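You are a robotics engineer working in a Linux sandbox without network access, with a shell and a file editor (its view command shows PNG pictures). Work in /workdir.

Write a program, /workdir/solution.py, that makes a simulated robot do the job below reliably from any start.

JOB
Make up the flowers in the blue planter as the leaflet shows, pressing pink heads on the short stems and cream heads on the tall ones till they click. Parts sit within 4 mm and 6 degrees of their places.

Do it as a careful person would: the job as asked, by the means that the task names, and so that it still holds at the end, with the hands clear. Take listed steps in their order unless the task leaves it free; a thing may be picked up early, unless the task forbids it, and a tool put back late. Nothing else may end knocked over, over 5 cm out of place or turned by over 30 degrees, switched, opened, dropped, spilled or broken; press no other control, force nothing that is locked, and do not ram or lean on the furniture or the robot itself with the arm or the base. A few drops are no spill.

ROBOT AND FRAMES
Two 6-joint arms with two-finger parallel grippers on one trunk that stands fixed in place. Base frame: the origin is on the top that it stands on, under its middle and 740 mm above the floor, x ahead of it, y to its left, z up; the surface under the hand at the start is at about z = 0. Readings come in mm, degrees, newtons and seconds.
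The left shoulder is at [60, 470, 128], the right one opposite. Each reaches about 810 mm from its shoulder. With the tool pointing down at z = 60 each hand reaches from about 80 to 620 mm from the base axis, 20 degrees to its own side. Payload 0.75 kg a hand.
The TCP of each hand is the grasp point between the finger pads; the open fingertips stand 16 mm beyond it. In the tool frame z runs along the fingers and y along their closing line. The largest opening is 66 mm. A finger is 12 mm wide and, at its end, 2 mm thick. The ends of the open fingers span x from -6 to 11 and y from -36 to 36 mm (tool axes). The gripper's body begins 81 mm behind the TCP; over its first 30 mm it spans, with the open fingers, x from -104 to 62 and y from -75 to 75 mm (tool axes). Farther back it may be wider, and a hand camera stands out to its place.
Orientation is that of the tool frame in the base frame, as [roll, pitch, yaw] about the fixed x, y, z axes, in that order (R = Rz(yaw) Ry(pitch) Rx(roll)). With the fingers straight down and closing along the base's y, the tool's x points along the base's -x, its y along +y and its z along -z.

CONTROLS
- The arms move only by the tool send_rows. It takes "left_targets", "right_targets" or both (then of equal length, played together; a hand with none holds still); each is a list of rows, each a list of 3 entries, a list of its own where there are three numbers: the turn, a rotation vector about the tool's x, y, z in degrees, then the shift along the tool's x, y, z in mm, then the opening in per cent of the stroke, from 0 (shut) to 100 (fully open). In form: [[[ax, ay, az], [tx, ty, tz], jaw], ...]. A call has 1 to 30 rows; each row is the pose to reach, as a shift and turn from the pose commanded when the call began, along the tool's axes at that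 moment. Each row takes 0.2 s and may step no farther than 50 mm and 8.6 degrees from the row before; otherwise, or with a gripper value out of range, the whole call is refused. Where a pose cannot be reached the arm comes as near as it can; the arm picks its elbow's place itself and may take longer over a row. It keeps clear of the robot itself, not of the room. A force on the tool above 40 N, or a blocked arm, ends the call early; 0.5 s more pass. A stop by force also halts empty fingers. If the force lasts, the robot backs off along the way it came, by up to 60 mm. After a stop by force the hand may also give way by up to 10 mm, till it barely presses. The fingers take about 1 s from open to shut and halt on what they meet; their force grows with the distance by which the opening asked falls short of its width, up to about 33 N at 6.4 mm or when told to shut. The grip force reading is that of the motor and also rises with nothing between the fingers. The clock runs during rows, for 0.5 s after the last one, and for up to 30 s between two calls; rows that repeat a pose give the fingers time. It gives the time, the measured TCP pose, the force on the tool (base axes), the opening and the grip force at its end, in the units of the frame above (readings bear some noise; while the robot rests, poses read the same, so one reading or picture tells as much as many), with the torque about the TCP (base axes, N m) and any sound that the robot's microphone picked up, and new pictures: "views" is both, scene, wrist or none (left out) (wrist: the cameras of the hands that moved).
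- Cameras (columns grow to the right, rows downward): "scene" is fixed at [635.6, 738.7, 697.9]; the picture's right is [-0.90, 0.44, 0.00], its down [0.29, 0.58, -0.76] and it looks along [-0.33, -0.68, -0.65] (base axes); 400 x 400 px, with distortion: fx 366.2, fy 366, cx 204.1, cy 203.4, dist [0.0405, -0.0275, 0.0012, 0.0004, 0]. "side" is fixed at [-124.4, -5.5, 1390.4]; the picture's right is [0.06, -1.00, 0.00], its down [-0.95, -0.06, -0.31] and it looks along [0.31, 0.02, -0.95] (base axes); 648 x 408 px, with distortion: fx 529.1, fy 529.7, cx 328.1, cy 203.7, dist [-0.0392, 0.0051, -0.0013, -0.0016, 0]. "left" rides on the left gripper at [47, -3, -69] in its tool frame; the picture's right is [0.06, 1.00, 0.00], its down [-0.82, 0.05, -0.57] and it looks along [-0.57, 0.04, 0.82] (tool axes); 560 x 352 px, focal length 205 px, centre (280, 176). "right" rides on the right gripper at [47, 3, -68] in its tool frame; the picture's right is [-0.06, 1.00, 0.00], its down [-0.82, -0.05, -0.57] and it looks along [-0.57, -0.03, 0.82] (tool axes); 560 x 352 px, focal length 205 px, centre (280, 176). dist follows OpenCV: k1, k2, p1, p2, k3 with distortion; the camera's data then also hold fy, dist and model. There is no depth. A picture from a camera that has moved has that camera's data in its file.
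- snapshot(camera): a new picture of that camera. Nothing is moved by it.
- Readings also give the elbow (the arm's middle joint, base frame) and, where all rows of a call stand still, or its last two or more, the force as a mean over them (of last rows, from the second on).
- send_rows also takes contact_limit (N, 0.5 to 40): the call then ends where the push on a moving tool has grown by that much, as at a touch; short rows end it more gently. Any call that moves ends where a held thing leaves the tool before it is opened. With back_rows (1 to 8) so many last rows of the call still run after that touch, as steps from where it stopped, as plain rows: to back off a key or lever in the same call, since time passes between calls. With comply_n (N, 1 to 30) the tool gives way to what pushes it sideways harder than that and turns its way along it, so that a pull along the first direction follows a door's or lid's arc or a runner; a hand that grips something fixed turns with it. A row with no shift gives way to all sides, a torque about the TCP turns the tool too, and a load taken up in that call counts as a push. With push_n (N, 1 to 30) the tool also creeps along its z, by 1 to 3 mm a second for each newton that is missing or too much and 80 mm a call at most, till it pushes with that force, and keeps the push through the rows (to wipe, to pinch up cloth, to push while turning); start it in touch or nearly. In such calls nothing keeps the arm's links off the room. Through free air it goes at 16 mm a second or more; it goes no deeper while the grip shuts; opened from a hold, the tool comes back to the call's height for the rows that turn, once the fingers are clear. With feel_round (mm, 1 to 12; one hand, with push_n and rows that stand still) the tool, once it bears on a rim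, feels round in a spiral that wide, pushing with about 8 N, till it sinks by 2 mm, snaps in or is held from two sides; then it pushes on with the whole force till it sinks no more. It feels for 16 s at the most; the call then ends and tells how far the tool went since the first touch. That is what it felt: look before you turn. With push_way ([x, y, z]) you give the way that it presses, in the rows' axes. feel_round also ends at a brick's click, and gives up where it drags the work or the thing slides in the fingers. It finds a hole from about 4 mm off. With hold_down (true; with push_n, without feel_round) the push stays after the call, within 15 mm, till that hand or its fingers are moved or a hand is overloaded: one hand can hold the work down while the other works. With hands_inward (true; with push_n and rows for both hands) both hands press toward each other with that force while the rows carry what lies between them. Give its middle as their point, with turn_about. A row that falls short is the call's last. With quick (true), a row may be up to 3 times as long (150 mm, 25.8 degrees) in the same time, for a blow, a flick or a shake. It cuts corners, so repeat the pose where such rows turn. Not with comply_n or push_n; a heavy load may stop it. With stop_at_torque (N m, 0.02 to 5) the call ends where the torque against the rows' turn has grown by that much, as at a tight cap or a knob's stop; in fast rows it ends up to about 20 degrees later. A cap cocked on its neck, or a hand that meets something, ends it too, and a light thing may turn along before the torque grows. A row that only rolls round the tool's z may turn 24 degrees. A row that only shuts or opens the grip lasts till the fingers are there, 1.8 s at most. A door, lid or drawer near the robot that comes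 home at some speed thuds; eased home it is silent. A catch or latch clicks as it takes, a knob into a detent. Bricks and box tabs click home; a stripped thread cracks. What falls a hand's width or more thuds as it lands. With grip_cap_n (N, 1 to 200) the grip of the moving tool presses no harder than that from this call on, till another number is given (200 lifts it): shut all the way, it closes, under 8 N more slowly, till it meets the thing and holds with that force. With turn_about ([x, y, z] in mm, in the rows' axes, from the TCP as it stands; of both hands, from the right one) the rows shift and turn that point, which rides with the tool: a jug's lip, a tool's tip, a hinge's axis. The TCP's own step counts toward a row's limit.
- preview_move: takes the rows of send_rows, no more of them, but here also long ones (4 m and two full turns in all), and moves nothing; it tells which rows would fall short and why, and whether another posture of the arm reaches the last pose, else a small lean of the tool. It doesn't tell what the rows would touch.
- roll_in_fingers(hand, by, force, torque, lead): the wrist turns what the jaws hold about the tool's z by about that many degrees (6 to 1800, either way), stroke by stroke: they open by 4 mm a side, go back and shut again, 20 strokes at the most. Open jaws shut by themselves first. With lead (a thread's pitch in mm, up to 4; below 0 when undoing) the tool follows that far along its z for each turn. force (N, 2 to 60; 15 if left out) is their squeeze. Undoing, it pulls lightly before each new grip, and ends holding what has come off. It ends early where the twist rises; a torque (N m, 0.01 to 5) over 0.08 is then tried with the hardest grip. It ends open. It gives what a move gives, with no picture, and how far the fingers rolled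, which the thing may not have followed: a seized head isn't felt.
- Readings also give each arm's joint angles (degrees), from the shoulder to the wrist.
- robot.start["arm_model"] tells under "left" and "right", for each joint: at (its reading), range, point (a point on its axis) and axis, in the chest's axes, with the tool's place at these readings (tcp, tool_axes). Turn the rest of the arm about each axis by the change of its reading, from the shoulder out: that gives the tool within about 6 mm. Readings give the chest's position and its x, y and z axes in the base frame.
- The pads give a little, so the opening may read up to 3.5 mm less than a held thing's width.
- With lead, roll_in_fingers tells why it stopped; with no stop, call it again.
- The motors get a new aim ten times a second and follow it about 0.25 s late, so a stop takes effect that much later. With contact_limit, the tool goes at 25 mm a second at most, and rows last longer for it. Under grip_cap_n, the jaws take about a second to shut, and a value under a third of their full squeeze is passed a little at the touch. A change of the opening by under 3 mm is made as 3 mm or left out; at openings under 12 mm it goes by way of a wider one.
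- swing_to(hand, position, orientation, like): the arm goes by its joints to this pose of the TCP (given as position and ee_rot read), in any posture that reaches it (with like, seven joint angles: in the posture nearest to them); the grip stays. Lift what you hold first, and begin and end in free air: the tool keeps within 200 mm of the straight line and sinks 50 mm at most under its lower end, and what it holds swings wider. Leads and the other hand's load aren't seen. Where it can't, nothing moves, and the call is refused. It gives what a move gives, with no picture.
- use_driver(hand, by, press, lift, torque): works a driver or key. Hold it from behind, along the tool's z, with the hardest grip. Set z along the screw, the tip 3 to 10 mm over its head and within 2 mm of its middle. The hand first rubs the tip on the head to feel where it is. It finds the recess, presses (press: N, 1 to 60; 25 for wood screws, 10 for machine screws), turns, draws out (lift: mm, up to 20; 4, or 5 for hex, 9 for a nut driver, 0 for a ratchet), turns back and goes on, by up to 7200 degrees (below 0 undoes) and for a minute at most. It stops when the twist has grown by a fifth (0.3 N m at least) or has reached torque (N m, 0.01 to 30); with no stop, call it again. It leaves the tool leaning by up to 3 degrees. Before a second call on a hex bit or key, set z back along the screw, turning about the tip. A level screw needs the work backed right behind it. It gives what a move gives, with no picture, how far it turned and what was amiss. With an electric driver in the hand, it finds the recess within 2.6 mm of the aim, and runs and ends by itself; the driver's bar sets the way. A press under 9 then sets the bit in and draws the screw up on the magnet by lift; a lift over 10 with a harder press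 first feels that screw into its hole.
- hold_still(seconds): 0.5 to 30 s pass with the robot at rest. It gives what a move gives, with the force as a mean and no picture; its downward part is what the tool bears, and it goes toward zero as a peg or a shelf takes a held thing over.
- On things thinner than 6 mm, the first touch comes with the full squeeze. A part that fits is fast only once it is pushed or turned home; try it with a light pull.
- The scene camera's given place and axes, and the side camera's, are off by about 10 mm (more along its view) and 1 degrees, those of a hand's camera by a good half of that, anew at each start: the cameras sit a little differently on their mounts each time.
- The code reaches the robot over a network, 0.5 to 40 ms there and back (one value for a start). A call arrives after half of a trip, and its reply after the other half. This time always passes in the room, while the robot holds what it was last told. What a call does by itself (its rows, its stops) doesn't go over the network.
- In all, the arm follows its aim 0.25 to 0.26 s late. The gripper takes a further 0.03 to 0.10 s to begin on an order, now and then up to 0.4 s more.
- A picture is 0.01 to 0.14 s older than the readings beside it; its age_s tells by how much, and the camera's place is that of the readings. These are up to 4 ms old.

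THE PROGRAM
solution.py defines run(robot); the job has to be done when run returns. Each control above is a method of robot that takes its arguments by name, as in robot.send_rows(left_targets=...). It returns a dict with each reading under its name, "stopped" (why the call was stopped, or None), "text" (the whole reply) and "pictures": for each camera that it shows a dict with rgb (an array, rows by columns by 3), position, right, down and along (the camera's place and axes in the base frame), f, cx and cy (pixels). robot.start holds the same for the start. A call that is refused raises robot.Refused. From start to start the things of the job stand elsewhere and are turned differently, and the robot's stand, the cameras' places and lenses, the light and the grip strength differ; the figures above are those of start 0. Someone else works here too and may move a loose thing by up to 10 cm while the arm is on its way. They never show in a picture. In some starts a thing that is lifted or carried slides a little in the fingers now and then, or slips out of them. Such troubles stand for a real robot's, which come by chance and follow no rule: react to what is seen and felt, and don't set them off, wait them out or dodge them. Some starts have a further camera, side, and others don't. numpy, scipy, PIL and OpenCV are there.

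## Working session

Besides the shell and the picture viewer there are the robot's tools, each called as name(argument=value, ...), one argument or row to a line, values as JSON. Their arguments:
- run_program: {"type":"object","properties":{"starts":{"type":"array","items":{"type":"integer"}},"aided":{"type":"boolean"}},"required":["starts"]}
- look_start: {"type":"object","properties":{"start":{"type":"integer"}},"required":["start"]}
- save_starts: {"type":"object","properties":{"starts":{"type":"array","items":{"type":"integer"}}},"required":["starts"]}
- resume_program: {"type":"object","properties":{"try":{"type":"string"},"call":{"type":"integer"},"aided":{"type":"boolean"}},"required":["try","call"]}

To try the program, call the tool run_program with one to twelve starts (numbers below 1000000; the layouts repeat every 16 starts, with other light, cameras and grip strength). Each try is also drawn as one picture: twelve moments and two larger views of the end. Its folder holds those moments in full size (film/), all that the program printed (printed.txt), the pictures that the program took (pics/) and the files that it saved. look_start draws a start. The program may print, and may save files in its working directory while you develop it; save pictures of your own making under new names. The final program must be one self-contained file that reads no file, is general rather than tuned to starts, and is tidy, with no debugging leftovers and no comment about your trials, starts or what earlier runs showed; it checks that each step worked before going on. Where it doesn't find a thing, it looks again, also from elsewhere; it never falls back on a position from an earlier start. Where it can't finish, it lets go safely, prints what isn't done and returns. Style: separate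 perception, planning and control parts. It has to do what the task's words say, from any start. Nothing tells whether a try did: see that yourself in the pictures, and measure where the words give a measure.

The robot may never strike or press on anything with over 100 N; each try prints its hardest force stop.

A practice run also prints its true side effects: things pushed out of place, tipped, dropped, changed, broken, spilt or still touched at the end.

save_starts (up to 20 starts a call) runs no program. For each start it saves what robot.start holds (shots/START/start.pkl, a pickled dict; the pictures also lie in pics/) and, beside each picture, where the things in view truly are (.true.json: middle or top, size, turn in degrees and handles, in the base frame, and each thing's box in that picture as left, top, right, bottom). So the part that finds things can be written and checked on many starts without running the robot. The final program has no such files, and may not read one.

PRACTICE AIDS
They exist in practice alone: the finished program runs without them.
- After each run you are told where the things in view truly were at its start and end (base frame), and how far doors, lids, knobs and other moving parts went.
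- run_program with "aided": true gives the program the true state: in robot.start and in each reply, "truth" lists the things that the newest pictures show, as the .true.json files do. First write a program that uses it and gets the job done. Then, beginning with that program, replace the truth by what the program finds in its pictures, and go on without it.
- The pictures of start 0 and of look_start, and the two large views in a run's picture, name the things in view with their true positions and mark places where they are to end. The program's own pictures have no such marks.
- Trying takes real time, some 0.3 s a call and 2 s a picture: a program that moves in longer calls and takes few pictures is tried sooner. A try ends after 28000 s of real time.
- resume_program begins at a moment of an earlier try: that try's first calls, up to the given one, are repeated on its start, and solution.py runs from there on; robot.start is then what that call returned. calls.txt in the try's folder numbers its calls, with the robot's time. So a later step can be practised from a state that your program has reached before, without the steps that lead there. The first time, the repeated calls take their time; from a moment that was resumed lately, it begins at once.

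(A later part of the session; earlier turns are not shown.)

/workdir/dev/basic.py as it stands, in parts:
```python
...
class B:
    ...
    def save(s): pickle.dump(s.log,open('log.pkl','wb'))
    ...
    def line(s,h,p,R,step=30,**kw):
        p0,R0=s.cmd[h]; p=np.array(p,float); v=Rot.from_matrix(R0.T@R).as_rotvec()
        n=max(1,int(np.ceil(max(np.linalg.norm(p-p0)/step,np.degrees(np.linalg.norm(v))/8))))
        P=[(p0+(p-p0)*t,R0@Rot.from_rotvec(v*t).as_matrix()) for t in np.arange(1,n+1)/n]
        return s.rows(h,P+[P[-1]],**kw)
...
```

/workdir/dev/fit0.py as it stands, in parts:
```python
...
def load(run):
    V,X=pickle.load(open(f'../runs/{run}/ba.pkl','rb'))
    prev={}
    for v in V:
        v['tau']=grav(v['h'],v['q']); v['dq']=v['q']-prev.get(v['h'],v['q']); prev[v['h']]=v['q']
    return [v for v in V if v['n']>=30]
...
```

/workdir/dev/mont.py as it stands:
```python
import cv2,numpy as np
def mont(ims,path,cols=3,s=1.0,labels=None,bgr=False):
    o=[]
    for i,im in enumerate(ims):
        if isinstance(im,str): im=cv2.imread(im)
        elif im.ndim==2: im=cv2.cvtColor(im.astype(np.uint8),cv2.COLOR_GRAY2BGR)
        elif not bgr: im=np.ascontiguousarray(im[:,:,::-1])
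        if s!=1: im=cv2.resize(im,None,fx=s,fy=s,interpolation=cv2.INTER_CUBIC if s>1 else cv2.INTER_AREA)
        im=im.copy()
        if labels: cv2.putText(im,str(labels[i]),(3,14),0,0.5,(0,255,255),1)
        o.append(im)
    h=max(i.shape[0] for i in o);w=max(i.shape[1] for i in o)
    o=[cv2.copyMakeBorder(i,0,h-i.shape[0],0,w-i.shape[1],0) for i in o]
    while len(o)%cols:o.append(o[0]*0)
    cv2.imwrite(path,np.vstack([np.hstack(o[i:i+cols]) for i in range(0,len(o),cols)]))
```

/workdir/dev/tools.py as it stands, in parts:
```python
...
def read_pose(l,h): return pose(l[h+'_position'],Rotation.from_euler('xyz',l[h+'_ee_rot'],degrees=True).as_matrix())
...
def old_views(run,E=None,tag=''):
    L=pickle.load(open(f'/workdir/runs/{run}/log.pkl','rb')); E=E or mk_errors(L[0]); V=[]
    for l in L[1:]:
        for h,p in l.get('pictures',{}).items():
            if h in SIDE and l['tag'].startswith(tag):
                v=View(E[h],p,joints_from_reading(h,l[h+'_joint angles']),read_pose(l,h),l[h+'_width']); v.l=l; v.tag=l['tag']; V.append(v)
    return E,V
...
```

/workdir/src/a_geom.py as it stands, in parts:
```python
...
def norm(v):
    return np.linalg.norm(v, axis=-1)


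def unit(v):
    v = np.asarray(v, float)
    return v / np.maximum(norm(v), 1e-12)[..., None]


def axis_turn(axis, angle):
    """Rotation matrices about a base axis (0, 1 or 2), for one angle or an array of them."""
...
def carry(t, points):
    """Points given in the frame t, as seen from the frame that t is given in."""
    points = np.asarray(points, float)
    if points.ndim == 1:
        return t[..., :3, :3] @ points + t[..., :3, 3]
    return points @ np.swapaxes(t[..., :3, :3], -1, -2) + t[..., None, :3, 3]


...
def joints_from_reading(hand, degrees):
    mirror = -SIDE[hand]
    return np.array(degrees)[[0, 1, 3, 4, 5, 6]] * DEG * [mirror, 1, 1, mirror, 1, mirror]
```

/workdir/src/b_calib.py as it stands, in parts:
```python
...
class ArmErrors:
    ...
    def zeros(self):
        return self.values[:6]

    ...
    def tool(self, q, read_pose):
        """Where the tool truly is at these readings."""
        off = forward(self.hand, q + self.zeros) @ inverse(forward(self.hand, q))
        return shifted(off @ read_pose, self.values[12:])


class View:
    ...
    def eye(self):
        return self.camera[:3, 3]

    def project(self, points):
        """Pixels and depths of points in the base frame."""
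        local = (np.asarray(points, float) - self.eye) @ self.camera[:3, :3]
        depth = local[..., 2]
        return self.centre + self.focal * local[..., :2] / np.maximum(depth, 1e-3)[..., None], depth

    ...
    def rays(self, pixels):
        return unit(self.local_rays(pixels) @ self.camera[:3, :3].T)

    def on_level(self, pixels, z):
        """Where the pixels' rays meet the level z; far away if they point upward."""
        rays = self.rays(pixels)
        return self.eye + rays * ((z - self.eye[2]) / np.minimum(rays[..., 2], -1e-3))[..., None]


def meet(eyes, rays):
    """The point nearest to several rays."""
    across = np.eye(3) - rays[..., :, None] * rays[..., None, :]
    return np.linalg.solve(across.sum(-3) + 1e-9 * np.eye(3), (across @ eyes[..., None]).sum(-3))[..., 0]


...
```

```bash
cd /workdir/dev; cat >> tools.py <<'E'
def ortho(v,origin,ex,ey,w,h,res=0.25):
    """picture resampled on a plane: origin at the centre, ex right, ey up"""
    a=(np.arange(int(w/res))+.5)*res-w/2;b=h/2-(np.arange(int(h/res))+.5)*res
    P=np.array(origin,float)+a[None,:,None]*np.array(ex,float)+b[:,None,None]*np.array(ey,float)
    uv,d=v.project(P); uv[d<1]=-9
    return cv2.remap(v.rgb,uv[...,0].astype(np.float32),uv[...,1].astype(np.float32),cv2.INTER_CUBIC)
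def grid(im,w,h,res,step=10,x0=0,y0=0):
    im=im.copy();o=im.copy()
    for x in np.arange(np.ceil((x0-w/2)/step)*step,x0+w/2,step):
        c=int(round((x-x0+w/2)/res-.5));cv2.line(o,(c,0),(c,im.shape[0]),(255,255,255),1);cv2.putText(im,'%d'%x,(c+1,im.shape[0]-3),0,.35,(255,255,0),1)
    for y in np.arange(np.ceil((y0-h/2)/step)*step,y0+h/2,step):
        c=int(round((h/2-(y-y0))/res-.5));cv2.line(o,(0,c),(im.shape[1],c),(255,255,255),1);cv2.putText(im,'%d'%y,(1,c-2),0,.35,(255,255,0),1)
    return cv2.addWeighted(im,.7,o,.3,0)
E
cat > t2.py <<'E'
from tools import *
E,pts=pickle.load(open('/workdir/runs/004_start0/cal.pkl','rb'))
_,V=old_views('007_start0',E,'obj'); _,W=old_views('004_start0',E)
# holes
obs=[]
for v in V+W:
    g=v.rgb[...,0].astype(np.float32); bg=cv2.morphologyEx(g,cv2.MORPH_CLOSE,np.ones((15,15)))
    d=np.clip(1-g/np.maximum(bg,1),0,1); n,lab,st,ce=cv2.connectedComponentsWithStats(((d>.4)&(bg>110)).astype(np.uint8))
    for k in range(1,n):
        p=v.on_level(ce[k],50)
        if st[k,4]>=6 and st[k,4]<200 and abs(p[0]-437)<22 and abs(p[1]-46)<115: obs.append((v,ce[k],p,st[k,4]))
P=np.array([o[2] for o in obs]); used=np.zeros(len(P),bool);H=[]
while True:
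    D=(norm(P[:,None]-P[None])<3)&~used[None]&~used[:,None]; i=D.sum(1).argmax()
    if D[i].sum()<12:break
    used|=norm(P-P[i])<10; o=[obs[j] for j in np.flatnonzero(D[i])]
    X=meet(np.array([a[0].eye for a in o]),np.array([a[0].rays(a[1]) for a in o]));H.append(X)
    dia=np.median([2*np.sqrt(a[3]/np.pi*a[0].project(X)[1]**3/204.7**2/(a[0].eye[2]-50)) for a in o])
    print(X,len(o),P[D[i]].std(0),round(dia,1))
H=np.array(H);R=axis_turn(2,-1*DEG);print(((H-[437,46,0])@R)[np.argsort(H[:,1])].T)
ims=[]
def side(v,c,w,h,res=.2):
    d=unit((np.array(c)-v.eye)*[1,1,0]); return grid(ortho(v,c,np.cross(d,UP),UP,w,h,res),w,h,res,10,0,c[2])
ims.append(side(V[22],[366,465,30],70,70));ims.append(side(V[21],[366,465,30],70,70));ims.append(side(V[10],[171,300,20],70,70));ims.append(side(V[5],[398,-237,120],70,70))
ims=[np.hstack(ims)]
ims.append(grid(ortho(V[3],[250,-300,29],[-.087,1,0.06],[-1,-.087,0],140,70,.2),140,70,.2))
ims[1]=np.hstack([ims[1],grid(ortho(V[1],[250,-300,29],[-.087,1,0.06],[-1,-.087,0],140,70,.2),140,70,.2)])
R=axis_turn(2,-92*DEG)
ims.append(grid(ortho(V[15],[212,35,44],R[:,0],R[:,1],280,90,.2),280,90,.2))
cv2.imwrite('../v/a.png',np.vstack(ims)[...,::-1])
# gripper carving
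_,G=old_views('007_start0',E,'grip')
out=[]
for tag in ('grip100','grip10'):
    xs,ys,zs=np.arange(-150,90,2.),np.arange(-100,100,2.),np.arange(-230,30,2.)
    X=np.stack(np.meshgrid(xs,ys,zs,indexing='ij'),-1).reshape(-1,3); votes=np.zeros(len(X))
    for v in G:
        if v.tag!=tag: continue
        T=E['left'].tool(joints_from_reading('left',v.l['left_joint angles']),read_pose(v.l,'left'))
        uv,d=v.project(carry(T,X)); u=np.round(uv).astype(int); ok=(d>5)&(u[:,0]>=0)&(u[:,0]<560)&(u[:,1]>=0)&(u[:,1]<352)
        r=v.rgb.astype(int); bright=((r[...,0]-r[...,2]>22)&(r[...,0]>70))|(r[...,0]>125)
        votes[ok]+=bright[u[ok,1],u[ok,0]]
    occ=(votes<1).reshape(len(xs),len(ys),len(zs)); np.save(f'../v/{tag}.npy',occ)
    a=(occ.sum(1).T>0)*80+np.minimum(occ.sum(1).T*6,170);b=(occ.sum(0).T>0)*80+np.minimum(occ.sum(0).T*6,170)
    f=lambda m:cv2.cvtColor(cv2.resize(m[::-1].astype(np.uint8),None,fx=4,fy=4,interpolation=0),cv2.COLOR_GRAY2RGB)
    out+=[grid(f(a),240,260,.5,20,-31,-101),grid(f(b),200,260,.5,20,-1,-101)]
cv2.imwrite('../v/b.png',np.hstack(out)[...,::-1])
E
time python3 t2.py
```

```text
[424.16  77.05  52.95] 36 [1.19 1.4  0.  ] 6.1
[422.34   7.13  52.94] 36 [0.97 1.49 0.  ] 6.3
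[423.32  42.02  52.89] 35 [1.13 1.34 0.  ] 6.4
[421.61 -27.88  52.91] 35 [1.06 1.42 0.  ] 6.2
[420.68 -62.8   52.96] 35 [1.07 1.49 0.  ] 6.0
[425.04 112.05  53.  ] 32 [1.13 1.39 0.  ] 6.4
[425.69 146.99  53.22] 28 [1.02 1.58 0.  ] 6.6
[454.24   6.37  53.26] 25 [1.16 1.54 0.  ] 6.2
[452.85 -63.53  53.23] 25 [1.03 1.63 0.  ] 6.0
[456.06  76.24  53.25] 20 [0.69 1.4  0.  ] 6.2
[[  17.76  -14.42  -14.1    17.93  -13.98  -13.61   18.53  -13.38  -13.11  -13.07]
 [-109.23 -109.07  -74.14  -39.32  -39.12   -4.22   30.56   30.83   65.83  100.78]
 [  53.23   52.96   52.91   53.26   52.94   52.89   53.25   52.95   53.     53.22]]
real	0m10.611s
user	0m16.087s
sys	0m1.906s
```

View /workdir/v/a.png

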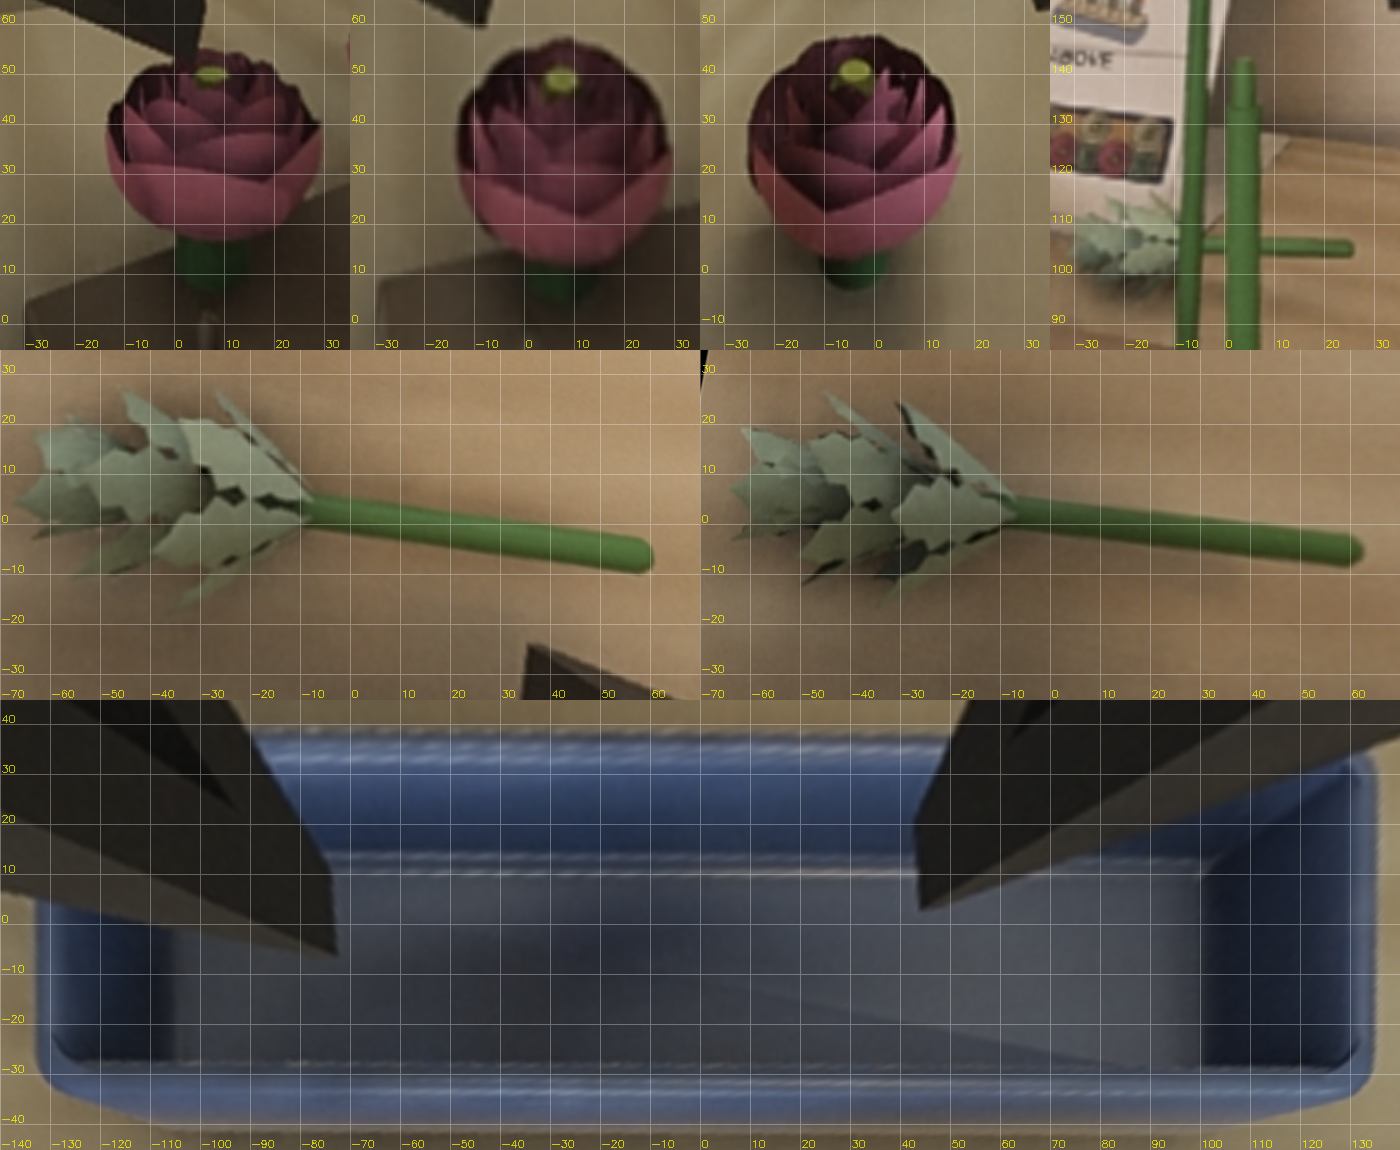

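View /workdir/v/b.png

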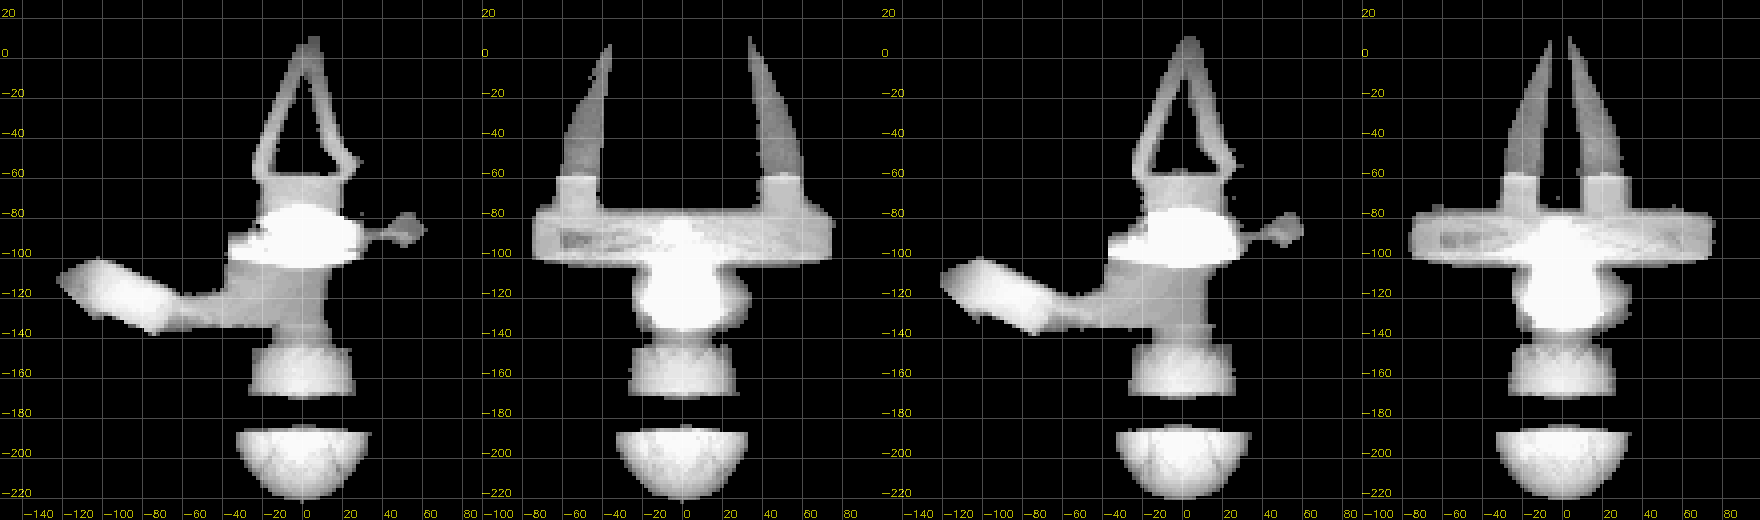

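```bash
cd /workdir && ls -la . src dev runs && cat src/a_geom.py
```

```text
.:
total 48
drwxr-xr-x  9 agent agent 4096 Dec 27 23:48 .
drwxr-xr-x 22 root  root  4096 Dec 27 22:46 ..
drwxr-xr-x  3 agent agent 4096 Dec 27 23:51 dev
drwxr-xr-x  2 agent agent 4096 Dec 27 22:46 pics
drwxr-xr-x  9 agent agent 4096 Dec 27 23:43 runs
drwxr-xr-x 18 agent agent 4096 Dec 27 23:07 shots
-rw-r--r--  1 agent agent 2426 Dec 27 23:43 solution.py
drwxr-xr-x  2 agent agent 4096 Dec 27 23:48 src
drwxr-xr-x  3 agent agent 4096 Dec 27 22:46 start0
-rw-r--r--  1 agent agent  313 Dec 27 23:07 up.py
drwxr-xr-x  2 agent agent 4096 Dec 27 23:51 v

dev:
total 52
drwxr-xr-x 3 agent agent 4096 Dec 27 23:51 .
drwxr-xr-x 9 agent agent 4096 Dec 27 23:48 ..
drwxr-xr-x 2 agent agent 4096 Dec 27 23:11 __pycache__
-rw-r--r-- 1 agent agent 4314 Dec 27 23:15 ba0.py
-rw-r--r-- 1 agent agent 2451 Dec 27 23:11 basic.py
-rw-r--r-- 1 agent agent 2668 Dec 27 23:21 fit0.py
-rw-r--r-- 1 agent agent 2555 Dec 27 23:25 fit1.py
-rw-r--r-- 1 agent agent 1910 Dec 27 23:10 kin.py
-rw-r--r-- 1 agent agent  797 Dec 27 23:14 mont.py
-rw-r--r-- 1 agent agent 1059 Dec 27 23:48 t1.py
-rw-r--r-- 1 agent agent 2946 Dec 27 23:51 t2.py
-rw-r--r-- 1 agent agent 2208 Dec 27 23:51 tools.py

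runs:
total 36
drwxr-xr-x 9 agent agent 4096 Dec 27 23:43 .
drwxr-xr-x 9 agent agent 4096 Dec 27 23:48 ..
drwxr-xr-x 3 agent agent 4096 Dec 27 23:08 002_start1
drwxr-xr-x 4 agent agent 4096 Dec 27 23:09 003_start0
drwxr-xr-x 4 agent agent 4096 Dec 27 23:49 004_start0
drwxr-xr-x 4 agent agent 4096 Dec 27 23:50 004_start16
drwxr-xr-x 4 agent agent 4096 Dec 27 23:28 005_start0
drwxr-xr-x 4 agent agent 4096 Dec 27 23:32 006_start0
drwxr-xr-x 4 agent agent 4096 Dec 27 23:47 007_start0

src:
total 28
drwxr-xr-x 2 agent agent 4096 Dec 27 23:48 .
drwxr-xr-x 9 agent agent 4096 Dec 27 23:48 ..
-rw-r--r-- 1 agent agent 5868 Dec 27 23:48 a_geom.py
-rw-r--r-- 1 agent agent 9166 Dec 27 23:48 b_calib.py
import itertools

import cv2
import numpy as np
from scipy import ndimage
from scipy.optimize import least_squares
from scipy.spatial.transform import Rotation

# ======================================================================================
# Geometry and kinematics (mm, radians; a pose is a 4 x 4 matrix)
# ======================================================================================

DEG = np.pi / 180
EX, EY, UP = np.eye(3)
SIDE = {'left': 1.0, 'right': -1.0}
OTHER = {'left': 'right', 'right': 'left'}
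JOINT_LOW = np.array([-175, -104, 2, -175, -105, -175]) * DEG
JOINT_HIGH = np.array([175, 70, 178, 175, 126, 175]) * DEG
ELBOW_OFFSET, LINK, WRIST_TO_TCP = 60.0, 300.0, 200.0
FULL_OPENING = 66.0


def norm(v):
    return np.linalg.norm(v, axis=-1)


def unit(v):
    v = np.asarray(v, float)
    return v / np.maximum(norm(v), 1e-12)[..., None]


def axis_turn(axis, angle):
    """Rotation matrices about a base axis (0, 1 or 2), for one angle or an array of them."""
    angle = np.asarray(angle, float)
    out = np.zeros(angle.shape + (3, 3))
    i, j = (axis + 1) % 3, (axis + 2) % 3
    out[..., axis, axis] = 1
    out[..., i, i] = out[..., j, j] = np.cos(angle)
    out[..., j, i] = np.sin(angle)
    out[..., i, j] = -out[..., j, i]
    return out


def turn(rotvec):
    return Rotation.from_rotvec(rotvec).as_matrix()


def turn_vector(matrix):
    return Rotation.from_matrix(matrix).as_rotvec()


def turn_between(a, b):
    """The shortest rotation that takes direction a to direction b."""
    a, b = unit(a), unit(b)
    axis = np.cross(a, b)
    return turn(unit(axis) * np.arctan2(norm(axis), a @ b))


def pose(position=(0, 0, 0), rotation=np.eye(3)):
    position, rotation = np.asarray(position, float), np.asarray(rotation, float)
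    out = np.zeros(np.broadcast_shapes(position.shape[:-1], rotation.shape[:-2]) + (4, 4))
    out[..., :3, :3], out[..., :3, 3], out[..., 3, 3] = rotation, position, 1
    return out


def inverse(t):
    back = np.swapaxes(t[..., :3, :3], -1, -2)
    return pose(-(back @ t[..., :3, 3:])[..., 0], back)


def carry(t, points):
    """Points given in the frame t, as seen from the frame that t is given in."""
    points = np.asarray(points, float)
    if points.ndim == 1:
        return t[..., :3, :3] @ points + t[..., :3, 3]
    return points @ np.swapaxes(t[..., :3, :3], -1, -2) + t[..., None, :3, 3]


def shifted(t, by):
    out = t.copy()
    out[..., :3, 3] += by
    return out


def pose_gap(a, b):
    return norm(a[:3, 3] - b[:3, 3]), norm(turn_vector(a[:3, :3].T @ b[:3, :3]))


def pose_line(a, b, step, turn_step=6 * DEG):
    """Poses along the straight way from a (left out) to b."""
    far, angle = pose_gap(a, b)
    count = max(1, int(np.ceil(max(far / step, angle / turn_step))))
    share = np.arange(1, count + 1)[:, None] / count
    spin = turn_vector(a[:3, :3].T @ b[:3, :3])
    return pose(a[:3, 3] + share * (b[:3, 3] - a[:3, 3]), a[:3, :3] @ turn(share * spin))


def heading(angle):
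    angle = np.asarray(angle, float)
    return np.stack([np.cos(angle), np.sin(angle), 0 * angle], -1)


def bearing(v):
    return np.arctan2(v[..., 1], v[..., 0])


def wrap(angle, period=2 * np.pi):
    return (angle + period / 2) % period - period / 2


def tool_axes(azimuth, tilt, roll=0.0):
    """Fingers leaning by tilt from straight down toward azimuth; at roll 0 the camera is under them."""
    return axis_turn(2, azimuth) @ axis_turn(1, np.pi - np.asarray(tilt)) @ axis_turn(2, roll)


def upright_frame(position, axis):
    return pose(position, turn_between(UP, axis))


def segment_distance(points, a, b):
    along = b - a
    share = np.clip((points - a) @ along / max(along @ along, 1e-9), 0, 1)
    return norm(points - a - share[..., None] * along)


def shoulder(hand):
    return np.array([60.0, 470.0 * SIDE[hand], 128.0])


def arm_frames(hand, q):
    """The frames of the upper arm (at the shoulder), the forearm (at the elbow), the wrist and the tool."""
    q = np.asarray(q, float)
    upper = axis_turn(2, q[..., 0]) @ axis_turn(1, q[..., 1])
    fore = upper @ axis_turn(1, q[..., 2])
    rolled = fore @ axis_turn(2, q[..., 3])
    tool = rolled @ axis_turn(1, q[..., 4]) @ axis_turn(2, q[..., 5])
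    elbow = shoulder(hand) + upper @ np.array([ELBOW_OFFSET, 0, LINK])
    wrist = elbow + LINK * fore[..., 2]
    return (pose(shoulder(hand), upper), pose(elbow, fore), pose(wrist, rolled),
            pose(wrist + WRIST_TO_TCP * tool[..., 2], tool))


def forward(hand, q):
    return arm_frames(hand, q)[3]


def joints_for(hand, t, flip=False, margin=3 * DEG, reach=598.0):
    """Joint angles for tool poses, with the wrist bent either way; NaN where out of reach."""
    to_wrist = t[..., :3, 3] - WRIST_TO_TCP * t[..., :3, 2] - shoulder(hand)
    far, upper, skew = norm(to_wrist), np.hypot(ELBOW_OFFSET, LINK), np.arctan2(ELBOW_OFFSET, LINK)
    bend = np.arccos(np.clip((far ** 2 - upper ** 2 - LINK ** 2) / (2 * upper * LINK), -1, 1))
    lean = (np.arctan2(norm(to_wrist[..., :2]), to_wrist[..., 2])
            - np.arctan2(LINK * np.sin(bend), upper + LINK * np.cos(bend)))
    azimuth = bearing(to_wrist)
    rest = np.swapaxes(axis_turn(2, azimuth) @ axis_turn(1, lean + bend), -1, -2) @ t[..., :3, :3]
    sign = np.where(flip, -1.0, 1.0)
    q = np.stack([azimuth, lean - skew, bend + skew,
                  np.arctan2(sign * rest[..., 1, 2], sign * rest[..., 0, 2]),
                  sign * np.arccos(np.clip(rest[..., 2, 2], -1, 1)),
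                  np.arctan2(sign * rest[..., 2, 1], -sign * rest[..., 2, 0])], -1)
    good = (far < reach) & np.all((q > JOINT_LOW + margin) & (q < JOINT_HIGH - margin), -1)
    return np.where(good[..., None], q, np.nan)


def joints_from_reading(hand, degrees):
    mirror = -SIDE[hand]
    return np.array(degrees)[[0, 1, 3, 4, 5, 6]] * DEG * [mirror, 1, 1, mirror, 1, mirror]
```

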